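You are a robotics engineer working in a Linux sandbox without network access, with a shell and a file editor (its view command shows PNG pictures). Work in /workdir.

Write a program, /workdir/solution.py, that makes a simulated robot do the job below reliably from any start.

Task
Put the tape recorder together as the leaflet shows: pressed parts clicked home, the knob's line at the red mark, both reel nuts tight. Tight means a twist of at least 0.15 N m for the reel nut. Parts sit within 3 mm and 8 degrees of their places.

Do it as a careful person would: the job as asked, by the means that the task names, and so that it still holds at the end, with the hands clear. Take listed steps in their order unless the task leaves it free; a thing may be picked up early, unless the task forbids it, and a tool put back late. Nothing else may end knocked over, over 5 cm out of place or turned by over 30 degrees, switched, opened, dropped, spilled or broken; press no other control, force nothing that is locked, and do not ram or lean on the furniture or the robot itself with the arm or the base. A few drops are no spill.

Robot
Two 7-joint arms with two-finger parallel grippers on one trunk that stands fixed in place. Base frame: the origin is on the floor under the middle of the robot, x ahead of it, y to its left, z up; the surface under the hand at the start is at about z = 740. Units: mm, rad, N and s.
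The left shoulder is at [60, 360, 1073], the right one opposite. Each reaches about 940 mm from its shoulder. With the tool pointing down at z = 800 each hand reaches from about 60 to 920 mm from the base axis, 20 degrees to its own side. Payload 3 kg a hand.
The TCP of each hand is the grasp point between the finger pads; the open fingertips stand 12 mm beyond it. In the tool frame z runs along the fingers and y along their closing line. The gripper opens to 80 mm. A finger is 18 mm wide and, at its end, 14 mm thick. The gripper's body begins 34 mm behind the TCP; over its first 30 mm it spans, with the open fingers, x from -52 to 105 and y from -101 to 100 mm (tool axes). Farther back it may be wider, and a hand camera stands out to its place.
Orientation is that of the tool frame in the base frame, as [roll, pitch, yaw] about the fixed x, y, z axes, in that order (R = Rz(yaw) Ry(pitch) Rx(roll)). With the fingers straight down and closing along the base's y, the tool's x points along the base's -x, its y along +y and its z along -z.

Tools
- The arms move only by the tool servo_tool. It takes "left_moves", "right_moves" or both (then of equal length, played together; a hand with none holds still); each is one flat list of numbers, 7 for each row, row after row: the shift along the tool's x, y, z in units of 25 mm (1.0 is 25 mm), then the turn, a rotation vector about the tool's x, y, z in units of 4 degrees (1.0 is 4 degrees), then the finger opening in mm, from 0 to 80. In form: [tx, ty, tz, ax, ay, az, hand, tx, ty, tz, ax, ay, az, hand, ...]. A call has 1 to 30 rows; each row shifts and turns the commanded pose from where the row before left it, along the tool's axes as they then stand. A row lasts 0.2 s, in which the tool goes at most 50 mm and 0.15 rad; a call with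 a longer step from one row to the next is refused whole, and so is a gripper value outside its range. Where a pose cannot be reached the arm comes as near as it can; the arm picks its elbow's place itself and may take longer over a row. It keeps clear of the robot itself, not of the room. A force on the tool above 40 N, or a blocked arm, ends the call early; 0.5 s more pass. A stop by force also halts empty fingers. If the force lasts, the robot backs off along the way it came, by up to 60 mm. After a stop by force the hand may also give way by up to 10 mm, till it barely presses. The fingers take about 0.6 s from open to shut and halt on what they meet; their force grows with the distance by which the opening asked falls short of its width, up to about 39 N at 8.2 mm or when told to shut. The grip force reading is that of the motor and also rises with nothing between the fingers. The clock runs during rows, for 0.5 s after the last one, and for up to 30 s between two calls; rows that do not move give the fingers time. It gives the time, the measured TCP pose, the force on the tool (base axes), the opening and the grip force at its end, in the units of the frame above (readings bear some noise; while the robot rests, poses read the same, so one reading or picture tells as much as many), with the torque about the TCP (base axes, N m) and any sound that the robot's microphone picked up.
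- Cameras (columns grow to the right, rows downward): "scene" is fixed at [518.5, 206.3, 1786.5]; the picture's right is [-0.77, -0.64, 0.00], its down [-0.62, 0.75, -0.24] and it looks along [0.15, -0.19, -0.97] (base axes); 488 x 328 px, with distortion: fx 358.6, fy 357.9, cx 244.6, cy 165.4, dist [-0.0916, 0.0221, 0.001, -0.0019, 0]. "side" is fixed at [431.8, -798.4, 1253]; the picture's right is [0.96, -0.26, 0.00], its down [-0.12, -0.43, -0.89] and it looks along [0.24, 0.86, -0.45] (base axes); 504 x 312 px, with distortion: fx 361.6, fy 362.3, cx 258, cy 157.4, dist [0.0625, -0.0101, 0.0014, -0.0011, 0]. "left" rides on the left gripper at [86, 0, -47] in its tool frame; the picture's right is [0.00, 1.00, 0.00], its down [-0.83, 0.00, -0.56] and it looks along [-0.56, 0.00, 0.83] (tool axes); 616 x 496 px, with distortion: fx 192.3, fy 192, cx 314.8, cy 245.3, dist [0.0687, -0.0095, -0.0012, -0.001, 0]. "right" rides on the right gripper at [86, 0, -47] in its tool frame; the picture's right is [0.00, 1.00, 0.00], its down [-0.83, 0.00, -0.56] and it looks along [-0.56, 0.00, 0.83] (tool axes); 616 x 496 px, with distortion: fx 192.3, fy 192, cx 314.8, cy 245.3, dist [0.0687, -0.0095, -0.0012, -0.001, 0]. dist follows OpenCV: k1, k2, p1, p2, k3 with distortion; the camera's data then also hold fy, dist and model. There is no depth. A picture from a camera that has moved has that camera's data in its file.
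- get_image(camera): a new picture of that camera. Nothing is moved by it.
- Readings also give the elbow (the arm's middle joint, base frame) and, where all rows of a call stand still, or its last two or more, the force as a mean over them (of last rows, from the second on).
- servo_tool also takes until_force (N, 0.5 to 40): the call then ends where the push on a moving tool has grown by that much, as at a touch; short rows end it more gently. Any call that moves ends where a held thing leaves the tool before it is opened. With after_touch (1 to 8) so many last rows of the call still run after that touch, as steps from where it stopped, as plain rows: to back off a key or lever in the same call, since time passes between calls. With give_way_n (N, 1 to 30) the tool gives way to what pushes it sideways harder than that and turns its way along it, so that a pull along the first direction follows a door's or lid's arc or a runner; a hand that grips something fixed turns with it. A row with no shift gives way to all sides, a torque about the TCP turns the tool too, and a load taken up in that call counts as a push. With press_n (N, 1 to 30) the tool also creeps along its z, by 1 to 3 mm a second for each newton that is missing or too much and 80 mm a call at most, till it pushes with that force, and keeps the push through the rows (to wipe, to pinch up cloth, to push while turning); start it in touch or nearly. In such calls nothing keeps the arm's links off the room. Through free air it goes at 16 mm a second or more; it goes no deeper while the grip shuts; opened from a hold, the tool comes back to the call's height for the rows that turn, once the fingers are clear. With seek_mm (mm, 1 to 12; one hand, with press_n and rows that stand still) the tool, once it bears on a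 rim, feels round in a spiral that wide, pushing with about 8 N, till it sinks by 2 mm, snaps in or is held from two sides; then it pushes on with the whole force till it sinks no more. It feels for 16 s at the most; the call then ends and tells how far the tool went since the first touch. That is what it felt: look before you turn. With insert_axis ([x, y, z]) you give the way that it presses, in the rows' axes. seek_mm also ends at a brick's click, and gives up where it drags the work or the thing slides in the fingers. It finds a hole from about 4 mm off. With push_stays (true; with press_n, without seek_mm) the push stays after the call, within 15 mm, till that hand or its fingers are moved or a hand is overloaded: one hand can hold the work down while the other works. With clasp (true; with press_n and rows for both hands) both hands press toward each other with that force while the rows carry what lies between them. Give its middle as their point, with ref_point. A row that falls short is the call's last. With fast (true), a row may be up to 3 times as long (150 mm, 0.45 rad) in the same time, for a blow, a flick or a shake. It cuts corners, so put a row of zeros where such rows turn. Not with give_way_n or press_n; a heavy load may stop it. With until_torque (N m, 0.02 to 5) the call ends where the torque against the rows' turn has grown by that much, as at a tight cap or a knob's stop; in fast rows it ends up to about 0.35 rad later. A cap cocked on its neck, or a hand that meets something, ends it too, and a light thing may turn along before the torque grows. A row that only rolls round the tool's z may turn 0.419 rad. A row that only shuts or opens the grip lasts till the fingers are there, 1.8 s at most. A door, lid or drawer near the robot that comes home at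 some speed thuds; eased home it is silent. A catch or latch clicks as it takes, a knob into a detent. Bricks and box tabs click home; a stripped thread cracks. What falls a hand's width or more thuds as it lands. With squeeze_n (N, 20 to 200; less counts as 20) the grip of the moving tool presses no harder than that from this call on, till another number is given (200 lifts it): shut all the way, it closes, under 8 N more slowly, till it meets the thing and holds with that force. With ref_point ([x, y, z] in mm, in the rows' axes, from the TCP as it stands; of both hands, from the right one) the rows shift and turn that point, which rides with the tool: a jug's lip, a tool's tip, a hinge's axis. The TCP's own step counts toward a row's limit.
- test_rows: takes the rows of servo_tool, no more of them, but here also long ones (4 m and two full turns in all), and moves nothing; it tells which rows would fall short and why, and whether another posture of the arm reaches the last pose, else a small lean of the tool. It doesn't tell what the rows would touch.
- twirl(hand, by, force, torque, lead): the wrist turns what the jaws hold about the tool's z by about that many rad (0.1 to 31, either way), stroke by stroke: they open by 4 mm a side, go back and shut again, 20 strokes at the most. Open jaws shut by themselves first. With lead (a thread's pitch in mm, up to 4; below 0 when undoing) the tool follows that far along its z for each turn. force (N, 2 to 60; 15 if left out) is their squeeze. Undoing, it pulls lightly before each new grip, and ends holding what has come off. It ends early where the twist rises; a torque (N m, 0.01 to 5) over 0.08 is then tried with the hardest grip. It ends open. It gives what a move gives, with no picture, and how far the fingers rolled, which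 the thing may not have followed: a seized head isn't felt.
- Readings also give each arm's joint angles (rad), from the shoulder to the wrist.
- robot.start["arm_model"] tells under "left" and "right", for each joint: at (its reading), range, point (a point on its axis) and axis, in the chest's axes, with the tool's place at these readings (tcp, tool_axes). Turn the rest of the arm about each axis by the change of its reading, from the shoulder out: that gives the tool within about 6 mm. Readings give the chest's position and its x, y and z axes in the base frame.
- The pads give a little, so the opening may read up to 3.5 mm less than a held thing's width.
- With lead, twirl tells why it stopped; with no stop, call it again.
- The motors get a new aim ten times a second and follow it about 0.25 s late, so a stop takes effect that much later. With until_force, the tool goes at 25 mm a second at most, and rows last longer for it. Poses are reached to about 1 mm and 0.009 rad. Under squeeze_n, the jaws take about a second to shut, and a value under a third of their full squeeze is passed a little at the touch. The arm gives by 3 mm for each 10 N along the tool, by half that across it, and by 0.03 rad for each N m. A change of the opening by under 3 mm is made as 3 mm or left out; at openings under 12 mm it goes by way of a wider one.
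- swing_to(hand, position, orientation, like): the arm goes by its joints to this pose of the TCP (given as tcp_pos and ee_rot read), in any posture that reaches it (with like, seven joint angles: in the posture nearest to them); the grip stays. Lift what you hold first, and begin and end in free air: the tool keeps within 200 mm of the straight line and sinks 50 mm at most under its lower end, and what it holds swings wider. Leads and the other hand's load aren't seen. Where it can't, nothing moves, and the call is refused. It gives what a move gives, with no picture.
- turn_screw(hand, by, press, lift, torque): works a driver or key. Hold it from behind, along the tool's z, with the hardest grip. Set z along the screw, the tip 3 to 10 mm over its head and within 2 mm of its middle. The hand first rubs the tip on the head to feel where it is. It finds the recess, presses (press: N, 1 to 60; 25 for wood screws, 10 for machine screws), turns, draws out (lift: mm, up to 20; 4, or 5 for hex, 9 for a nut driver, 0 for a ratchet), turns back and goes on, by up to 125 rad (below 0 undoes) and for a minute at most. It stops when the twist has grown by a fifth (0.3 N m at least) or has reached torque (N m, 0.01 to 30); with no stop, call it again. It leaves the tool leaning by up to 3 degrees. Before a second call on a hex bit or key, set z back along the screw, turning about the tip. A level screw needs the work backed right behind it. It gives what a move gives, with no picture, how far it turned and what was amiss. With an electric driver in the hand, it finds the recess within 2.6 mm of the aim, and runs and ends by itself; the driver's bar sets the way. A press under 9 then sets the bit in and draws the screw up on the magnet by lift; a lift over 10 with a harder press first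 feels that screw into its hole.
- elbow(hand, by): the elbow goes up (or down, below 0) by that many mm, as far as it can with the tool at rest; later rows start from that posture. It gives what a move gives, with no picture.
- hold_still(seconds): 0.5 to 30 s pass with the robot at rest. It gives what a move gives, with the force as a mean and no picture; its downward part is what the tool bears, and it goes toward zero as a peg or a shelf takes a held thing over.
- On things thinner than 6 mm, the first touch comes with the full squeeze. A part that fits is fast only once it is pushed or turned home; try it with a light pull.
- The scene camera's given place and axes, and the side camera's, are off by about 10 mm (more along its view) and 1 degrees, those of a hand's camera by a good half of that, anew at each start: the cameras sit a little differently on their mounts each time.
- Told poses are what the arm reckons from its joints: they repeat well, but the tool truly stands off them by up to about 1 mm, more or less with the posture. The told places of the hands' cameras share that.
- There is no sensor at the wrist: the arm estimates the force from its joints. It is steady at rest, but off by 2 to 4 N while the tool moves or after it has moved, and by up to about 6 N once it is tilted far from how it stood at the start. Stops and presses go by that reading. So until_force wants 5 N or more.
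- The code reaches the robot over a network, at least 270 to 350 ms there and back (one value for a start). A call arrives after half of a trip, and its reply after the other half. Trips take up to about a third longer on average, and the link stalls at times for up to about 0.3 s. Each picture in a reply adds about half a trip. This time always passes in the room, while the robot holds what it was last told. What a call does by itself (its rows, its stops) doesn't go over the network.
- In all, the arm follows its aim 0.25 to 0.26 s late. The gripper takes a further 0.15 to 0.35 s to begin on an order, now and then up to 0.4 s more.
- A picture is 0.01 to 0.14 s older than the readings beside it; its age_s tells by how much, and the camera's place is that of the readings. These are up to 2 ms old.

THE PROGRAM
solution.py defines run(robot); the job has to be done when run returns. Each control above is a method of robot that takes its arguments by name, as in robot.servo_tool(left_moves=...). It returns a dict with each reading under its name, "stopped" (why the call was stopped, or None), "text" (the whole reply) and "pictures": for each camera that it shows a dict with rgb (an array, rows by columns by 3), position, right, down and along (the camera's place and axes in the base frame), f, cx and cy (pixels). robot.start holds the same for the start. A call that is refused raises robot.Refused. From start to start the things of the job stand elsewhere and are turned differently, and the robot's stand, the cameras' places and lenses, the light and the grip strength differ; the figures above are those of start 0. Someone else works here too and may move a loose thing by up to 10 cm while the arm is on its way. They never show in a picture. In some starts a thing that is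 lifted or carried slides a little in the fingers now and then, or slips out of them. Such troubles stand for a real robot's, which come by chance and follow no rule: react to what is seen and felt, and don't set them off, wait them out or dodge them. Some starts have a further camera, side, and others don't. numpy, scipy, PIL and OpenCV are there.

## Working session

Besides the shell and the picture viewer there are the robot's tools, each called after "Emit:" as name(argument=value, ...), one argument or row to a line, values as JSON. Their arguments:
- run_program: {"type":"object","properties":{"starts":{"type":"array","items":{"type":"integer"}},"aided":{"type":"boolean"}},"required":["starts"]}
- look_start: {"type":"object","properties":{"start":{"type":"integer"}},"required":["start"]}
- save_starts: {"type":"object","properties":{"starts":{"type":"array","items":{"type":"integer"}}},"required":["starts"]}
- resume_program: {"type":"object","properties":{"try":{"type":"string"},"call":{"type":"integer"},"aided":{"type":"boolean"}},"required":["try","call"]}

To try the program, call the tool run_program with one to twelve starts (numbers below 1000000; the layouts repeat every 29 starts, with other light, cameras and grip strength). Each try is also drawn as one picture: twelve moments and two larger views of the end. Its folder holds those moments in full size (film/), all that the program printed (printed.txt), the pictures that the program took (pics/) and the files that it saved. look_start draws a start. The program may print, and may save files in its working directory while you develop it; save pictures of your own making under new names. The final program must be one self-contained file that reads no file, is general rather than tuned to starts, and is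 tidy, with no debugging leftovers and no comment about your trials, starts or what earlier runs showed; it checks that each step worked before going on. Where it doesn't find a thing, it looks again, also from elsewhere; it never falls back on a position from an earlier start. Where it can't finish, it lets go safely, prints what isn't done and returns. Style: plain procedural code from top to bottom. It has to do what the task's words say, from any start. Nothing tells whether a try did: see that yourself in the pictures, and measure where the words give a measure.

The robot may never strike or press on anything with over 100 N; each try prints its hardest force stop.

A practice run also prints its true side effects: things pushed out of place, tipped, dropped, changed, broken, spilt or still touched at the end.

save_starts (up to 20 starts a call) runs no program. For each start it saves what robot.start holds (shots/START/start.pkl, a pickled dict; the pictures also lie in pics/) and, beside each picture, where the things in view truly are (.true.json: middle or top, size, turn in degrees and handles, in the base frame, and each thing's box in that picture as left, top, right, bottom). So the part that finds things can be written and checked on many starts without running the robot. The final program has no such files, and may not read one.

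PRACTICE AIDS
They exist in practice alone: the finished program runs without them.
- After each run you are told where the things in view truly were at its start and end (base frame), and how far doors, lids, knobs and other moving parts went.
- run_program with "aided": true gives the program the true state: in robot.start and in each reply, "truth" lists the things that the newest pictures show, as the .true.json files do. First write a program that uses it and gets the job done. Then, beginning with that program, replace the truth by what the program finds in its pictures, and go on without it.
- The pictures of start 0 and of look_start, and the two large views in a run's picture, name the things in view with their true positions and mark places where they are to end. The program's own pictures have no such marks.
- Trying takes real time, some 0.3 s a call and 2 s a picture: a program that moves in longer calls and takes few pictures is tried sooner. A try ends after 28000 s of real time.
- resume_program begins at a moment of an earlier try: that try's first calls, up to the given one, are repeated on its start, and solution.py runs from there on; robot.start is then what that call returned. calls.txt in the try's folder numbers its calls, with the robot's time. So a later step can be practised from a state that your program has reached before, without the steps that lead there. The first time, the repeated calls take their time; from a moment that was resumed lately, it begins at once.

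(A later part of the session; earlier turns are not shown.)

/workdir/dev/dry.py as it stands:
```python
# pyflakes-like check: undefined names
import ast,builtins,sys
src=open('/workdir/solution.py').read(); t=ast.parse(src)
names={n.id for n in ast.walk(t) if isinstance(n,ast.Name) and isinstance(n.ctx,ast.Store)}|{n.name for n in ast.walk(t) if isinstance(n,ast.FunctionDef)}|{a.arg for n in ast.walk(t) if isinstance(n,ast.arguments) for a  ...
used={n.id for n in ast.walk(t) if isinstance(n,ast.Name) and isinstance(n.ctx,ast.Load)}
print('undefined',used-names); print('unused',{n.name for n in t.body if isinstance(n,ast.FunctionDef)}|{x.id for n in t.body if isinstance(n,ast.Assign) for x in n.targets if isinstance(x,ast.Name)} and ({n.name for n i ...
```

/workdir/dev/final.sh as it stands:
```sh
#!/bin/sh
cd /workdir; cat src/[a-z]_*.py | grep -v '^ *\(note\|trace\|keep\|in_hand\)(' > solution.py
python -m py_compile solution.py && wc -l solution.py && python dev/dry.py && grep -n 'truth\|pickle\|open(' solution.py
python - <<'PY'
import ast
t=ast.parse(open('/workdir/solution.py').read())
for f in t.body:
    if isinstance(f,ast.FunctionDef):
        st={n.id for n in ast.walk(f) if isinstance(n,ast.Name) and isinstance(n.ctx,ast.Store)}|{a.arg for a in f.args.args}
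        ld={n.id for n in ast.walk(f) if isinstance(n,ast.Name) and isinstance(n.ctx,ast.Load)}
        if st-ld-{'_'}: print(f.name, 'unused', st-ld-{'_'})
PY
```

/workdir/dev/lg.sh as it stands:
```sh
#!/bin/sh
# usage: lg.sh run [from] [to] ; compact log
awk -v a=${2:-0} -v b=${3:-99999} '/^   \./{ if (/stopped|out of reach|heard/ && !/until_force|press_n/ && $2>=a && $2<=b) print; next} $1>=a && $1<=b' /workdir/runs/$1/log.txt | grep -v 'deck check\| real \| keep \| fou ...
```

Emit:
run_program(
  starts=[246,233,239],
  aided=true,
)

```text
start 246: the program ran to its end; ended at 1402 s after 561 calls; force stops 0; side effects: none; picture: runs/036_start246/film.png
truly, at the start (base frame, mm): tape recorder middle [872.0, 50.0, 792.0], turned -94.0 degrees; reel platter middle [626.0, 98.0, 745.0], turned 124.0 degrees; full reel middle [853.0, -217.0, 746.0], turned -85.0 degrees; guide roller middle [645.0, 186.0, 747.0], turned 119.0 degrees; reel platter middle [593.0, -262.0, 745.0], turned -85.0 degrees; empty reel middle [789.0, 302.0, 746.0], turned 25.0 degrees; guide roller middle [712.0, 99.0, 747.0], turned -97.0 degrees; pinch roller middle [736.0, -166.0, 747.0], turned 125.0 degrees; reel nut middle [672.0, 326.0, 748.0], turned -115.0 degrees; reel nut middle [670.0, -224.0, 748.0], turned 70.0 degrees; roller cap middle [718.0, 63.0, 746.0], turned -140.0 degrees; roller cap middle [690.0, -288.0, 746.0], turned 17.0 degrees; roller cap middle [616.0, -39.0, 746.0], turned -69.0 degrees; head block middle [614.0, -178.0, 749.0], turned 75.0 degrees; head cover middle [691.0, -27.0, 752.0], turned -85.0 degrees; speed knob middle [713.0, -109.0, 748.0], turned -111.0 degrees
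truly, at the end (base frame, mm): tape recorder middle [710.0, 50.0, 792.0], turned -90.0 degrees; reel platter middle [752.0, 122.0, 817.0], turned 94.0 degrees; full reel middle [752.0, 120.0, 828.0], turned -88.0 degrees; guide roller middle [661.0, 167.0, 819.0], turned 89.0 degrees; reel platter middle [752.0, -22.0, 817.0], turned -85.0 degrees; empty reel middle [752.0, -23.0, 828.0], turned 30.0 degrees; guide roller middle [660.0, -68.0, 819.0], turned 172.0 degrees; pinch roller middle [636.0, -8.0, 819.0], turned 65.0 degrees; reel nut middle [752.0, 121.0, 841.0], turned -132.0 degrees; reel nut middle [752.0, -23.0, 841.0], turned 62.0 degrees; roller cap middle [661.0, 168.0, 833.0], turned 119.0 degrees; roller cap middle [660.0, -68.0, 833.0], turned 16.0 degrees; roller cap middle [636.0, -8.0, 833.0], turned -107.0 degrees; head block middle [652.0, 62.0, 822.0], turned -90.0 degrees; head cover middle [652.0, 62.0, 824.0], turned -90.0 degrees; speed knob middle [626.0, 128.0, 822.0], turned -90.0 degrees
The full reel has slipped out of the fingers; it is looked for.
The tape recorder is put together.

start 233: the program ran to its end; ended at 1372 s after 549 calls; force stops 0; side effects: none; picture: runs/036_start233/film.png
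truly, at the start (base frame, mm): tape recorder middle [883.0, 26.0, 792.0], turned -97.0 degrees; reel platter middle [687.0, -28.0, 745.0], turned 81.0 degrees; full reel middle [838.0, -261.0, 746.0], turned -91.0 degrees; guide roller middle [626.0, 254.0, 747.0], turned -25.0 degrees; reel platter middle [620.0, -167.0, 745.0], turned 149.0 degrees; empty reel middle [799.0, 283.0, 746.0], turned -74.0 degrees; guide roller middle [564.0, 141.0, 747.0], turned -174.0 degrees; pinch roller middle [600.0, 316.0, 747.0], turned 28.0 degrees; reel nut middle [674.0, 248.0, 748.0], turned 142.0 degrees; reel nut middle [590.0, -270.0, 748.0], turned 162.0 degrees; roller cap middle [697.0, 49.0, 746.0], turned -88.0 degrees; roller cap middle [764.0, -174.0, 746.0], turned -102.0 degrees; roller cap middle [692.0, -224.0, 746.0], turned 145.0 degrees; head block middle [616.0, 112.0, 749.0], turned -74.0 degrees; head cover middle [726.0, -293.0, 752.0], turned -157.0 degrees; speed knob middle [698.0, -167.0, 748.0], turned 93.0 degrees
truly, at the end (base frame, mm): tape recorder middle [711.0, 26.0, 792.0], turned -90.0 degrees; reel platter middle [753.0, 98.0, 817.0], turned 21.0 degrees; full reel middle [753.0, 98.0, 828.0], turned -89.0 degrees; guide roller middle [661.0, 144.0, 819.0], turned -49.0 degrees; reel platter middle [753.0, -45.0, 817.0], turned 149.0 degrees; empty reel middle [753.0, -47.0, 828.0], turned -92.0 degrees; guide roller middle [661.0, -91.0, 819.0], turned 179.0 degrees; pinch roller middle [637.0, -32.0, 819.0], turned 88.0 degrees; reel nut middle [753.0, 98.0, 841.0], turned -11.0 degrees; reel nut middle [753.0, -46.0, 841.0], turned 142.0 degrees; roller cap middle [661.0, 144.0, 833.0], turned 22.0 degrees; roller cap middle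 [637.0, -32.0, 833.0], turned -132.0 degrees; roller cap middle [661.0, -92.0, 833.0], turned 145.0 degrees; head block middle [653.0, 38.0, 822.0], turned -90.0 degrees; head cover middle [653.0, 38.0, 824.0], turned -90.0 degrees; speed knob middle [627.0, 104.0, 822.0], turned -91.0 degrees
The empty reel has slipped out of the fingers; it is looked for.
The tape recorder is put together.

start 239: the program ran to its end; ended at 1410 s after 589 calls; force stops 0; side effects: none; picture: runs/036_start239/film.png
truly, at the start (base frame, mm): tape recorder middle [879.0, -54.0, 792.0], turned 92.0 degrees; reel platter middle [674.0, 201.0, 745.0], turned -115.0 degrees; full reel middle [738.0, -321.0, 746.0], turned -176.0 degrees; guide roller middle [596.0, 142.0, 747.0], turned 164.0 degrees; reel platter middle [676.0, 70.0, 745.0], turned -140.0 degrees; empty reel middle [885.0, 208.0, 746.0], turned -86.0 degrees; guide roller middle [658.0, -126.0, 747.0], turned 10.0 degrees; pinch roller middle [700.0, -39.0, 747.0], turned -39.0 degrees; reel nut middle [732.0, 272.0, 748.0], turned 132.0 degrees; reel nut middle [624.0, -275.0, 748.0], turned 115.0 degrees; roller cap middle [733.0, -154.0, 746.0], turned -109.0 degrees; roller cap middle [712.0, -111.0, 746.0], turned -105.0 degrees; roller cap middle [687.0, -171.0, 746.0], turned 157.0 degrees; head block middle [624.0, 280.0, 749.0], turned -34.0 degrees; head cover middle [584.0, -145.0, 752.0], turned 130.0 degrees; speed knob middle [600.0, -40.0, 748.0], turned -177.0 degrees
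truly, at the end (base frame, mm): tape recorder middle [674.0, -53.0, 792.0], turned 90.0 degrees; reel platter middle [632.0, 19.0, 817.0], turned -116.0 degrees; full reel middle [631.0, -124.0, 828.0], turned -150.0 degrees; guide roller middle [725.0, 65.0, 819.0], turned 163.0 degrees; reel platter middle [632.0, -124.0, 817.0], turned 159.0 degrees; empty reel middle [633.0, 20.0, 828.0], turned -31.0 degrees; guide roller middle [723.0, -171.0, 819.0], turned 43.0 degrees; pinch roller middle [748.0, 5.0, 819.0], turned -130.0 degrees; reel nut middle [632.0, 20.0, 841.0], turned 118.0 degrees; reel nut middle [632.0, -124.0, 841.0], turned 97.0 degrees; roller cap middle [748.0, 5.0, 833.0], turned -69.0 degrees; roller cap middle [725.0, 65.0, 833.0], turned -166.0 degrees; roller cap middle [724.0, -171.0, 833.0], turned -174.0 degrees; head block middle [732.0, -65.0, 822.0], turned 90.0 degrees; head cover middle [732.0, -65.0, 824.0], turned 90.0 degrees; speed knob middle [758.0, -131.0, 822.0], turned 90.0 degrees
The tape recorder is put together.
```

```bash
cd /workdir; cp dev/solution_034.py solution.py; for s in 246 233 239; do echo == $s; sh dev/lg.sh 036_start$s | grep -i 'LOST\|pinch\|seated\|pick failed\|peck\|stopped\|true up' | cut -c1-130; done
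```

```text
== 246
503 true up speed knob -1.4 E [0.6 0.1] -1.4 tilt 0 z 822.0
539 mount pinch roller right [ 736. -166. 0.] yaw 80 20 14
544 confirm pinch roller 1.0 [-0.3 0.8] 0 E [0.1 1. ] 0.0 tilt 0 z 747.0
553 took pinch roller miss [-0.4 0.2 -0.2] w 26.7 [0. 0. 0.]
557 in hand pinch roller E [1.4 0.5] 0.0 tilt 0 z 856.0 expected z 855.8
566 touch pinch roller 5.4 [1.1, 0.9, 2.0]
570 pressed pinch roller 0.1 False
574 seated pinch roller 0.97 [ 0.41 -0.01] E [0.7 0.2] 0.0 tilt 0 z 819.0
607 seated guide roller 0.97 [ 0.35 -0.58] E [-0.2 0.6] 0.0 tilt 0 z 819.0
634 seated guide roller 0.93 [ 0.12 -0.51] E [ 0.3 -0.3] 0.0 tilt 0 z 819.0
770 seated reel platter 0.94 [0.61 0.08] E [0. 0.1] 0.0 tilt 0 z 817.0
805 seated reel platter 0.96 [0.59 0.16] E [0.8 0.2] 0.0 tilt 0 z 817.0
 . 849.0 r p[796.4, -204.7, 833.6] F[0.5, 1.4, 0.8] w0.0 stopped in row 5 (right hand): the held thing left the tool; the commande
851 LOST full reel [ 796.5 -204.7 833.9] 0.0 None
897 peck [0. 0.] 2.2
903 peck [-1.7 0. ] 0.1
908 peck [1.7 0. ] 4.0
914 peck [-0.85 1.48] 1.4
919 peck [-0.85 -1.48] 2.8
926 peck [0.85 1.48] 6.0
932 peck [ 0.85 -1.48] 22.1
938 seated full reel 1.0 [ 0.49 -0.67] E [-0.1 0.4] 6.4 tilt 0 z 828.0
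940 true up full reel -7.0 E [-0.6 1. ] -0.5 tilt 0 z 828.0
955 true up full reel 1.1 E [-0.6 1. ] -0.4 tilt 0 z 828.0
987 peck [0. 0.] 22.2
991 seated empty reel 0.96 [ 0.79 -0.6 ] E [ 0. -0.6] 1.4 tilt 0 z 828.0
994 true up empty reel -1.6 E [-0.8 0. ] -0.3 tilt 0 z 828.0
 . 1175.5 l p[752.2, 121.5, 847.9] F[-0.5, 1.3, -0.5] w38.7 fingers rolled: 10.001 strokes: 5 stopped: the twist at the wrist rose
1184 true up full reel 1.3 E [-0.6 1. ] 0.6 tilt 0 z 828.0
 . 1387.8 r p[751.9, -22.5, 848.7] F[0.5, 0.0, 2.8] w38.9 fingers rolled: 10.297 strokes: 7 stopped: the twist at the wrist rose t
1396 true up empty reel -1.6 E [0.2 1. ] -0.1 tilt 0 z 828.0
== 233
436 true up speed knob -0.8 E [0.9 0.8] 0.2 tilt 0 z 822.0
481 mount pinch roller left [601. 316. -0.] yaw -40 20 16
489 confirm pinch roller 1.0 [0.1 0.4] 0 E [ 0.7 -0. ] 0.0 tilt 0 z 747.0
496 took pinch roller miss [ 0.1 -0.3 -0.5] w 26.9 [0. 0. 0.]
501 in hand pinch roller E [0.9 0.1] 0.0 tilt 0 z 855.0 expected z 854.4
509 touch pinch roller 13.4 [0.3, 1.1, 2.1]
515 pressed pinch roller -0.1 False
518 seated pinch roller 0.99 [-0.73 -0.14] E [0. 0.3] 0.0 tilt 0 z 819.0
548 seated guide roller 0.94 [-0.41 0.25] E [ 0.1 -0.3] 0.0 tilt 0 z 819.0
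575 seated guide roller 0.94 [-0.6 0.25] E [0.2 0.7] 0.0 tilt 0 z 819.0
711 seated reel platter 0.94 [-0.58 -0.55] E [0. 0.] 0.0 tilt 0 z 817.0
747 seated reel platter 0.97 [-0.03 -0.04] E [ 0.8 -0.5] 0.0 tilt 0 z 817.0
777 peck [0. 0.] 2.1
785 peck [-1.7 0. ] 22.2
790 seated full reel 0.98 [-0.44 0.31] E [0.2 0.9] 0.6 tilt 0 z 828.0
793 true up full reel 0.6 E [0.6 0.6] 1.0 tilt 0 z 828.0
 . 811.0 l p[743.3, 267.6, 825.1] F[-1.1, -1.0, 2.6] w0.0 stopped in row 4 (left hand): the held thing left the tool; the commande
813 LOST empty reel [743.2 267.6 824.9] 0.0 None
856 peck [0. 0.] 2.2
862 peck [-1.7 0. ] 2.4
868 peck [1.7 0. ] 1.4
875 peck [-0.85 1.48] 1.6
880 peck [-0.85 -1.48] 2.9
885 peck [0.85 1.48] 1.2
890 peck [ 0.85 -1.48] 1.9
895 peck [-2.55 1.48] 1.6
902 peck [-2.55 -1.48] 22.6
906 seated empty reel 0.94 [-0.43 0.46] E [0.4 1. ] 3.6 tilt 0 z 828.0
909 true up empty reel -3.8 E [0.8 0.6] -0.1 tilt 0 z 828.0
925 true up empty reel -2.7 E [0.8 1.6] 0.0 tilt 0 z 828.0
 . 1138.6 l p[753.1, 98.5, 848.6] F[-0.6, 0.9, 1.3] w39.6 fingers rolled: 12.287 strokes: 8 stopped: the twist at the wrist rose t
1147 true up full reel -1.8 E [0.6 0.6] -1.1 tilt 0 z 828.0
 . 1356.7 r p[753.6, -45.3, 848.7] F[1.0, 1.8, 1.7] w38.5 fingers rolled: 10.385 strokes: 7 stopped: the twist at the wrist rose t
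1366 true up empty reel -0.9 E [0.8 1.6] 2.5 tilt 0 z 828.0
== 239
96 shift pinch roller left [699. -38. 0.] 0 [780. 150.32] yaw 0 -90 0 0 15
103 confirm pinch roller 1.0 [-0.5 -0.6] 0 E [-1.1 0.3] 0.0 tilt 0 z 747.0
109 took pinch roller miss [-0.1 0.1 -0.2] w 26.7 [0. 0. 0.]
118 put pinch roller 0.1
121 confirm pinch roller 1.0 [0. 0.5] 0 E [-1. 0.8] 0.0 tilt 0 z 747.0
557 true up speed knob 0.4 E [-0.3 -0.2] 0.0 tilt 0 z 822.0
592 mount pinch roller left [780. 151. -90.] yaw -140 -140 9
603 confirm pinch roller 0.99 [ 0.1 -0.8] 0 E [-0.9 -0. ] 0.0 tilt 0 z 747.0
611 took pinch roller miss [0.2 1.2 0.2] w 26.7 [0. 0. 0.]
615 in hand pinch roller E [0.2 0.4] 0.0 tilt 0 z 855.0 expected z 854.7
622 touch pinch roller 3.6 [3.1, -2.7, -0.1]
625 pressed pinch roller 0.0 False
629 seated pinch roller 0.96 [-0.83 0.1 ] E [-0.6 -0.3] 0.0 tilt 0 z 819.0
663 seated guide roller 0.92 [0.41 0.26] E [ 0.7 -0. ] 0.0 tilt 0 z 819.0
696 seated guide roller 0.97 [-0.36 0.1 ] E [-0.8 -0.2] 0.0 tilt 0 z 819.0
829 seated reel platter 0.95 [0.08 1.19] E [-0.4 0.4] 0.0 tilt 0 z 817.0
859 seated reel platter 0.97 [-0.56 0.08] E [-0.3 -0.7] 0.0 tilt 0 z 817.0
885 peck [0. 0.] 22.1
889 seated full reel 0.93 [0.37 0.36] E [0.9 0.6] 1.2 tilt 0 z 828.0
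891 true up full reel -7.7 E [0.5 0.2] -6.5 tilt 0 z 828.0
907 true up full reel 6.1 E [0.5 0.2] 0.3 tilt 0 z 828.0
924 true up full reel -0.4 E [ 0.5 -0.8] -0.3 tilt 0 z 828.0
952 peck [0. 0.] 3.4
959 peck [-1.7 0. ] 3.8
966 peck [1.7 0. ] 4.8
971 peck [-0.85 1.48] 4.1
978 peck [-0.85 -1.48] 2.8
983 peck [0.85 1.48] 3.3
988 peck [ 0.85 -1.48] 5.3
996 peck [-2.55 1.48] 23.2
1000 seated empty reel 0.9 [0.01 0.95] E [-0.7 0.2] 2.2 tilt 0 z 828.0
1002 true up empty reel -2.1 E [-0.7 -0.8] 0.1 tilt 0 z 828.0
 . 1203.3 r p[631.8, -124.5, 849.3] F[-0.6, 0.8, 1.1] w38.9 fingers rolled: 10.716 strokes: 7 stopped: the twist at the wrist rose
1214 true up full reel -0.5 E [ 0.5 -0.8] 0.7 tilt 0 z 828.0
 . 1394.8 l p[631.9, 19.5, 849.7] F[2.1, -3.0, 1.4] w39.5 fingers rolled: 10.175 strokes: 6 stopped: the twist at the wrist rose t
1404 true up empty reel -2.1 E [-0.7 -0.8] 0.1 tilt 0 z 828.0
```

View /workdir/runs/036_start246/film.png

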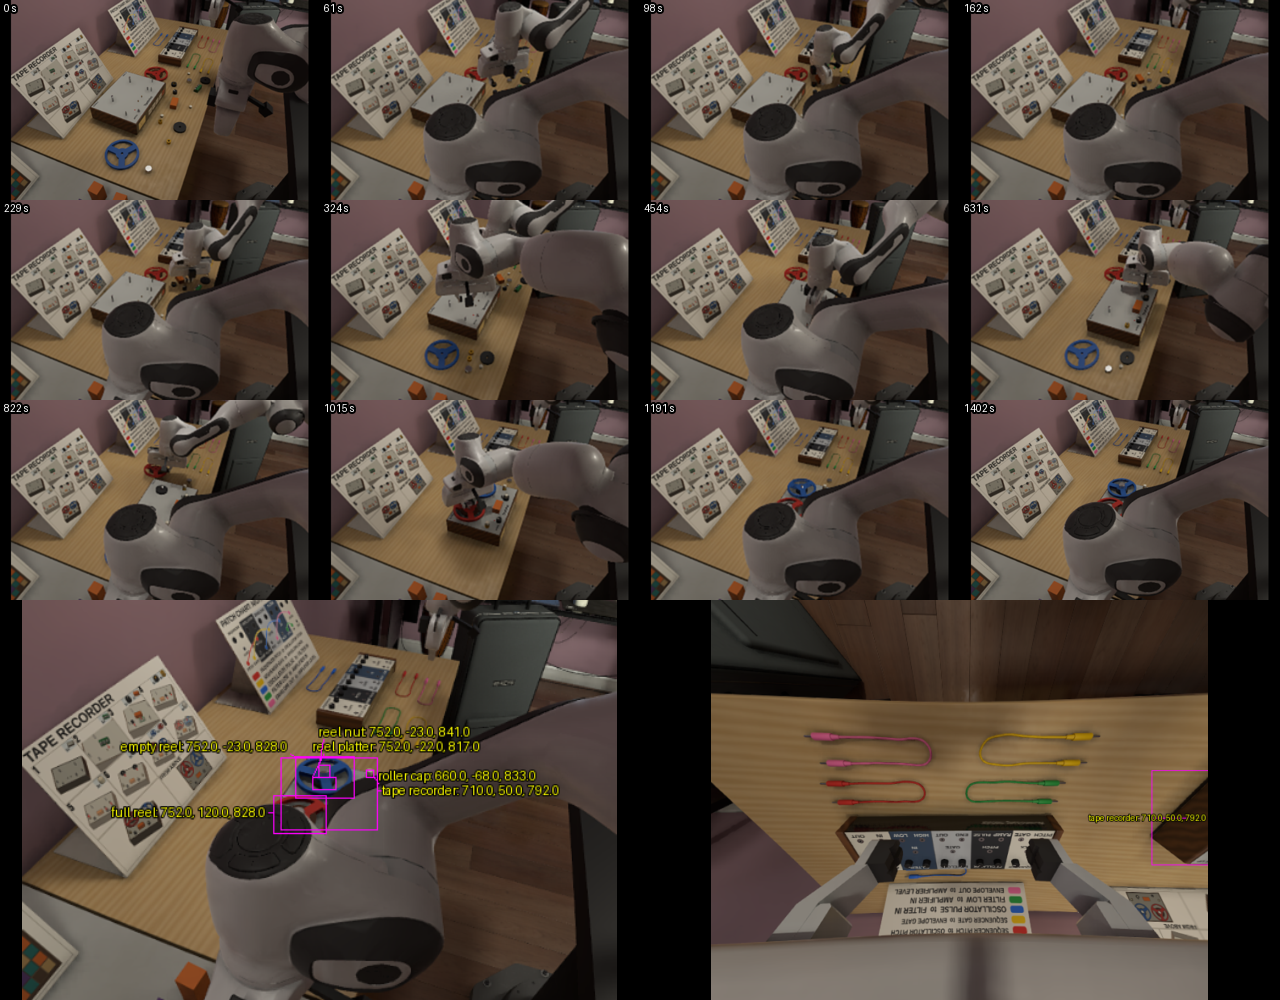

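```bash
cd /workdir; sh dev/final.sh; diff dev/solution_034.py solution.py; cp solution.py dev/solution_037.py; rm -rf dev/src_037; cp -r src dev/src_037; ls runs | sed 's/.*start//' | sort -n | uniq | tail -5
```

```text
1770 solution.py
undefined set()
unused set()
256,257c256,257
<     'full reel': (1, 'red', 126, 126, 11.5),
<     'empty reel': (1, 'blue', 126, 126, 11.5),
---
>     'full reel': (1, 'red', 127, 127, 11.5),
>     'empty reel': (1, 'blue', 127, 127, 11.5),
974c974
<     best = None
---
>     raised, best = there[there[:, 2] > site['seat'] + 0.5], None
981,984c981,987
<                 if take and put and min(take['room'], put['room']) > 1.5:
<                     merit = take['merit'] + put['merit'] - abs(take['yaw'] - put['yaw']) / 100
<                     if best is None or merit > best['merit']:
<                         best = dict(take, merit=merit, end=xy, end_yaw=put['yaw'], end_pitch=0, end_heading=angle)
---
>                 if not (take and put and min(take['room'], put['room']) > 1.5):
>                     continue
>                 room_shut = clearance(raised, put['place'], tool_axes(put['yaw'], 0), put['width'])
>                 misfits = sum(h == hand and abs(wrap(yaw - put['yaw'])) < 25 for h, yaw in part.get('misfits', ()))
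>                 merit = take['merit'] + put['merit'] + min(room_shut, 5) - 3 * misfits - abs(take['yaw'] - put['yaw']) / 100
>                 if room_shut > 1.5 and (best is None or merit > best['merit']):
>                     best = dict(take, merit=merit, end=xy, end_yaw=put['yaw'], end_pitch=0, end_heading=angle)
1279c1282
<     doubt = 0.06 * part.get('misfits', 0) - (0 if part.get('fell') else 0.15)  # how much less likely it is to be upright
---
>     doubt = 0.06 * len(part.get('misfits', ())) - (0 if part.get('fell') else 0.15)  # how much less likely it is to be upright
1372a1376
>         print(f"The fingers did not get hold of the {part['kind']}; the parts round it are checked.")
1381a1386
>     print(f"The {part['kind']} has slipped out of the fingers; it is looked for.")
1707a1713
>             print(f'The {kind} did not go on; it is put back for another try.')
1709c1715
<             part['misfits'] = part.get('misfits', 0) + 1
---
>             part.setdefault('misfits', []).append((hand, hold['end_yaw']))
246
248
250
252
253
```

Emit:
run_program(
  starts=[255,257,258,259,260,262],
)

```text
start 255: the program ran to its end; ended at 1280 s after 507 calls; force stops 0; side effects: none; picture: runs/037_start255/film.png
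truly, at the start (base frame, mm): tape recorder middle [901.0, 95.0, 792.0], turned -87.0 degrees; reel platter middle [700.0, 250.0, 745.0], turned -163.0 degrees; full reel middle [864.0, -182.0, 746.0], turned -165.0 degrees; guide roller middle [594.0, 319.0, 747.0], turned 33.0 degrees; reel platter middle [705.0, -70.0, 745.0], turned -177.0 degrees; empty reel middle [835.0, 352.0, 746.0], turned -151.0 degrees; guide roller middle [713.0, 126.0, 747.0], turned 0.0 degrees; pinch roller middle [734.0, 176.0, 747.0], turned 172.0 degrees; reel nut middle [707.0, 375.0, 748.0], turned -134.0 degrees; reel nut middle [732.0, -157.0, 748.0], turned 6.0 degrees; roller cap middle [582.0, 192.0, 746.0], turned 123.0 degrees; roller cap middle [665.0, -165.0, 746.0], turned 12.0 degrees; roller cap middle [641.0, -210.0, 746.0], turned 79.0 degrees; head block middle [662.0, 100.0, 749.0], turned 98.0 degrees; head cover middle [612.0, 117.0, 752.0], turned 87.0 degrees; speed knob middle [595.0, 30.0, 748.0], turned 125.0 degrees
truly, at the end (base frame, mm): tape recorder middle [712.0, 93.0, 792.0], turned -90.0 degrees; reel platter middle [754.0, 165.0, 817.0], turned 107.0 degrees; full reel middle [754.0, 164.0, 828.0], turned -91.0 degrees; guide roller middle [662.0, 211.0, 819.0], turned 32.0 degrees; reel platter middle [753.0, 21.0, 817.0], turned -147.0 degrees; empty reel middle [754.0, 21.0, 828.0], turned -89.0 degrees; guide roller middle [661.0, -25.0, 819.0], turned -96.0 degrees; pinch roller middle [638.0, 35.0, 819.0], turned 142.0 degrees; reel nut middle [754.0, 165.0, 841.0], turned -146.0 degrees; reel nut middle [754.0, 21.0, 841.0], turned -9.0 degrees; roller cap middle [662.0, 211.0, 833.0], turned 93.0 degrees; roller cap middle [638.0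, 35.0, 833.0], turned -18.0 degrees; roller cap middle [662.0, -25.0, 833.0], turned 80.0 degrees; head block middle [654.0, 105.0, 822.0], turned -91.0 degrees; head cover middle [654.0, 105.0, 824.0], turned 90.0 degrees; speed knob middle [628.0, 171.0, 822.0], turned -88.0 degrees
The tape recorder is put together.

start 257: the program ran to its end; ended at 1321 s after 535 calls; force stops 0; side effects: none; picture: runs/037_start257/film.png
truly, at the start (base frame, mm): tape recorder middle [880.0, 72.0, 792.0], turned -92.0 degrees; reel platter middle [674.0, 178.0, 745.0], turned 75.0 degrees; full reel middle [862.0, -204.0, 746.0], turned -43.0 degrees; guide roller middle [722.0, 117.0, 747.0], turned -1.0 degrees; reel platter middle [608.0, 57.0, 745.0], turned 7.0 degrees; empty reel middle [775.0, 301.0, 746.0], turned -88.0 degrees; guide roller middle [827.0, 406.0, 747.0], turned -141.0 degrees; pinch roller middle [568.0, 135.0, 747.0], turned -135.0 degrees; reel nut middle [675.0, 307.0, 748.0], turned 178.0 degrees; reel nut middle [693.0, -239.0, 748.0], turned -16.0 degrees; roller cap middle [573.0, -53.0, 746.0], turned -117.0 degrees; roller cap middle [689.0, 119.0, 746.0], turned -103.0 degrees; roller cap middle [732.0, 77.0, 746.0], turned -55.0 degrees; head block middle [653.0, -34.0, 749.0], turned -143.0 degrees; head cover middle [687.0, -143.0, 752.0], turned 15.0 degrees; speed knob middle [602.0, -173.0, 748.0], turned -88.0 degrees
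truly, at the end (base frame, mm): tape recorder middle [705.0, 70.0, 792.0], turned -90.0 degrees; reel platter middle [746.0, 142.0, 817.0], turned 135.0 degrees; full reel middle [747.0, 143.0, 828.0], turned 29.0 degrees; guide roller middle [655.0, -48.0, 819.0], turned -30.0 degrees; reel platter middle [747.0, -1.0, 817.0], turned 7.0 degrees; empty reel middle [747.0, -2.0, 828.0], turned -89.0 degrees; guide roller middle [654.0, 188.0, 819.0], turned -135.0 degrees; pinch roller middle [631.0, 12.0, 819.0], turned -56.0 degrees; reel nut middle [746.0, 143.0, 841.0], turned 160.0 degrees; reel nut middle [747.0, -1.0, 841.0], turned -31.0 degrees; roller cap middle [655.0, -48.0, 833.0], turned -85.0 degrees; roller cap middle [654.0, 188.0, 833.0], turned 165.0 degrees; roller cap middle [631.0, 12.0, 833.0], turned -25.0 degrees; head block middle [647.0, 82.0, 822.0], turned -90.0 degrees; head cover middle [647.0, 82.0, 824.0], turned 90.0 degrees; speed knob middle [620.0, 148.0, 822.0], turned -91.0 degrees
The tape recorder is put together.

start 258: the program ran to its end; ended at 1450 s after 557 calls; force stops 0; side effects: none; picture: runs/037_start258/film.png
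truly, at the start (base frame, mm): tape recorder middle [872.0, -93.0, 792.0], turned -95.0 degrees; reel platter middle [589.0, -13.0, 745.0], turned -32.0 degrees; full reel middle [795.0, -375.0, 746.0], turned -105.0 degrees; guide roller middle [658.0, -15.0, 747.0], turned -147.0 degrees; reel platter middle [692.0, -188.0, 745.0], turned -107.0 degrees; empty reel middle [803.0, 177.0, 746.0], turned -88.0 degrees; guide roller middle [564.0, 133.0, 747.0], turned -35.0 degrees; pinch roller middle [669.0, 75.0, 747.0], turned -33.0 degrees; reel nut middle [636.0, 137.0, 748.0], turned -106.0 degrees; reel nut middle [667.0, -419.0, 748.0], turned 148.0 degrees; roller cap middle [608.0, -436.0, 746.0], turned -120.0 degrees; roller cap middle [628.0, -231.0, 746.0], turned -122.0 degrees; roller cap middle [617.0, -379.0, 746.0], turned 45.0 degrees; head block middle [714.0, -51.0, 749.0], turned -78.0 degrees; head cover middle [642.0, -284.0, 752.0], turned 159.0 degrees; speed knob middle [575.0, -165.0, 748.0], turned -107.0 degrees
truly, at the end (base frame, mm): tape recorder middle [709.0, -90.0, 792.0], turned -90.0 degrees; reel platter middle [751.0, -19.0, 817.0], turned -2.0 degrees; full reel middle [751.0, -19.0, 828.0], turned -91.0 degrees; guide roller middle [659.0, -208.0, 819.0], turned -146.0 degrees; reel platter middle [751.0, -163.0, 817.0], turned -17.0 degrees; empty reel middle [751.0, -163.0, 828.0], turned -90.0 degrees; guide roller middle [659.0, 27.0, 819.0], turned -35.0 degrees; pinch roller middle [635.0, -149.0, 819.0], turned 147.0 degrees; reel nut middle [751.0, -18.0, 841.0], turned -120.0 degrees; reel nut middle [751.0, -162.0, 841.0], turned 127.0 degrees; roller cap middle [659.0, -209.0, 833.0], turned -120.0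 degrees; roller cap middle [659.0, 27.0, 833.0], turned -92.0 degrees; roller cap middle [635.0, -149.0, 833.0], turned 45.0 degrees; head block middle [651.0, -79.0, 822.0], turned -90.0 degrees; head cover middle [651.0, -79.0, 824.0], turned 90.0 degrees; speed knob middle [625.0, -13.0, 822.0], turned -90.0 degrees
The tape recorder is put together.

start 259: the program ran to its end; ended at 1333 s after 503 calls; force stops 0; side effects: none; picture: runs/037_start259/film.png
truly, at the start (base frame, mm): tape recorder middle [873.0, -44.0, 792.0], turned -89.0 degrees; reel platter middle [579.0, -4.0, 745.0], turned -83.0 degrees; full reel middle [936.0, -319.0, 746.0], turned -154.0 degrees; guide roller middle [659.0, 230.0, 747.0], turned -13.0 degrees; reel platter middle [603.0, -314.0, 745.0], turned -169.0 degrees; empty reel middle [832.0, 220.0, 746.0], turned -179.0 degrees; guide roller middle [694.0, 188.0, 747.0], turned 164.0 degrees; pinch roller middle [608.0, 211.0, 747.0], turned 50.0 degrees; reel nut middle [721.0, 244.0, 748.0], turned -60.0 degrees; reel nut middle [759.0, -262.0, 748.0], turned -180.0 degrees; roller cap middle [583.0, 70.0, 746.0], turned 147.0 degrees; roller cap middle [723.0, -386.0, 746.0], turned -59.0 degrees; roller cap middle [799.0, -351.0, 746.0], turned -86.0 degrees; head block middle [707.0, 105.0, 749.0], turned 95.0 degrees; head cover middle [658.0, -199.0, 752.0], turned 140.0 degrees; speed knob middle [654.0, 11.0, 748.0], turned -92.0 degrees
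truly, at the end (base frame, mm): tape recorder middle [709.0, -43.0, 792.0], turned -91.0 degrees; reel platter middle [752.0, 29.0, 817.0], turned -84.0 degrees; full reel middle [752.0, 28.0, 828.0], turned -91.0 degrees; guide roller middle [661.0, 75.0, 819.0], turned -13.0 degrees; reel platter middle [750.0, -115.0, 817.0], turned -170.0 degrees; empty reel middle [750.0, -115.0, 828.0], turned 148.0 degrees; guide roller middle [658.0, -161.0, 819.0], turned 163.0 degrees; pinch roller middle [635.0, -100.0, 819.0], turned -11.0 degrees; reel nut middle [752.0, 29.0, 841.0], turned -76.0 degrees; reel nut middle [751.0, -115.0, 841.0], turned 164.0 degrees; roller cap middle [661.0, 76.0, 833.0], turned 146.0 degrees; roller cap middle [658.0, -160.0, 833.0], turned -18.0 degrees; roller cap middle [635.0, -100.0, 833.0], turned -26.0 degrees; head block middle [651.0, -30.0, 822.0], turned -90.0 degrees; head cover middle [651.0, -30.0, 824.0], turned 89.0 degrees; speed knob middle [626.0, 36.0, 822.0], turned -91.0 degrees
The tape recorder is put together.

start 260: the program ran to its end; ended at 1435 s after 571 calls; force stops 0; side effects: none; picture: runs/037_start260/film.png
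truly, at the start (base frame, mm): tape recorder middle [883.0, 67.0, 792.0], turned -93.0 degrees; reel platter middle [695.0, 389.0, 745.0], turned -5.0 degrees; full reel middle [838.0, -225.0, 746.0], turned -4.0 degrees; guide roller middle [601.0, 197.0, 747.0], turned -98.0 degrees; reel platter middle [698.0, 130.0, 745.0], turned 114.0 degrees; empty reel middle [831.0, 320.0, 746.0], turned -16.0 degrees; guide roller middle [628.0, 307.0, 747.0], turned 31.0 degrees; pinch roller middle [695.0, -34.0, 747.0], turned -5.0 degrees; reel nut middle [706.0, 312.0, 748.0], turned 9.0 degrees; reel nut middle [637.0, -129.0, 748.0], turned -173.0 degrees; roller cap middle [595.0, -204.0, 746.0], turned 77.0 degrees; roller cap middle [634.0, 24.0, 746.0], turned -46.0 degrees; roller cap middle [725.0, 7.0, 746.0], turned -21.0 degrees; head block middle [695.0, 225.0, 749.0], turned -26.0 degrees; head cover middle [635.0, -199.0, 752.0], turned -93.0 degrees; speed knob middle [611.0, -27.0, 748.0], turned -72.0 degrees
truly, at the end (base frame, mm): tape recorder middle [708.0, 67.0, 792.0], turned -91.0 degrees; reel platter middle [750.0, 138.0, 817.0], turned -65.0 degrees; full reel middle [751.0, 139.0, 828.0], turned 30.0 degrees; guide roller middle [656.0, -50.0, 819.0], turned -69.0 degrees; reel platter middle [749.0, -6.0, 817.0], turned 53.0 degrees; empty reel middle [749.0, -5.0, 828.0], turned 29.0 degrees; guide roller middle [659.0, 185.0, 819.0], turned 30.0 degrees; pinch roller middle [633.0, 9.0, 819.0], turned 23.0 degrees; reel nut middle [750.0, 138.0, 841.0], turned -7.0 degrees; reel nut middle [749.0, -6.0, 841.0], turned 171.0 degrees; roller cap middle [656.0, -51.0, 833.0], turned 76.0 degrees; roller cap middle [659.0, 185.0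, 833.0], turned -76.0 degrees; roller cap middle [633.0, 9.0, 833.0], turned -22.0 degrees; head block middle [650.0, 79.0, 822.0], turned -90.0 degrees; head cover middle [650.0, 79.0, 824.0], turned -91.0 degrees; speed knob middle [624.0, 146.0, 822.0], turned -93.0 degrees
The pinch roller has slipped out of the fingers; it is looked for.
The speed knob did not go on; it is put back for another try.
The tape recorder is put together.

start 262: the program ran to its end; ended at 1270 s after 486 calls; force stops 0; side effects: none; picture: runs/037_start262/film.png
truly, at the start (base frame, mm): tape recorder middle [883.0, 26.0, 792.0], turned -97.0 degrees; reel platter middle [687.0, -28.0, 745.0], turned 81.0 degrees; full reel middle [838.0, -261.0, 746.0], turned -91.0 degrees; guide roller middle [626.0, 254.0, 747.0], turned -25.0 degrees; reel platter middle [620.0, -167.0, 745.0], turned 149.0 degrees; empty reel middle [799.0, 283.0, 746.0], turned -74.0 degrees; guide roller middle [564.0, 141.0, 747.0], turned -174.0 degrees; pinch roller middle [600.0, 316.0, 747.0], turned 28.0 degrees; reel nut middle [674.0, 248.0, 748.0], turned 142.0 degrees; reel nut middle [590.0, -270.0, 748.0], turned 162.0 degrees; roller cap middle [697.0, 49.0, 746.0], turned -88.0 degrees; roller cap middle [764.0, -174.0, 746.0], turned -102.0 degrees; roller cap middle [692.0, -224.0, 746.0], turned 145.0 degrees; head block middle [616.0, 112.0, 749.0], turned -74.0 degrees; head cover middle [726.0, -293.0, 752.0], turned -157.0 degrees; speed knob middle [698.0, -167.0, 748.0], turned 93.0 degrees
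truly, at the end (base frame, mm): tape recorder middle [711.0, 28.0, 792.0], turned -90.0 degrees; reel platter middle [752.0, 100.0, 817.0], turned 51.0 degrees; full reel middle [753.0, 99.0, 828.0], turned -88.0 degrees; guide roller middle [661.0, 146.0, 819.0], turned -25.0 degrees; reel platter middle [753.0, -44.0, 817.0], turned 149.0 degrees; empty reel middle [753.0, -45.0, 828.0], turned -91.0 degrees; guide roller middle [661.0, -90.0, 819.0], turned -175.0 degrees; pinch roller middle [637.0, -30.0, 819.0], turned 89.0 degrees; reel nut middle [753.0, 100.0, 841.0], turned 129.0 degrees; reel nut middle [753.0, -44.0, 841.0], turned 144.0 degrees; roller cap middle [661.0, 146.0, 833.0], turned 12.0 degrees; roller cap middle [637.0, -30.0, 833.0], turned -162.0 degrees; roller cap middle [661.0, -90.0, 833.0], turned 145.0 degrees; head block middle [653.0, 40.0, 822.0], turned -90.0 degrees; head cover middle [653.0, 40.0, 824.0], turned -90.0 degrees; speed knob middle [627.0, 106.0, 822.0], turned -91.0 degrees
The tape recorder is put together.
```

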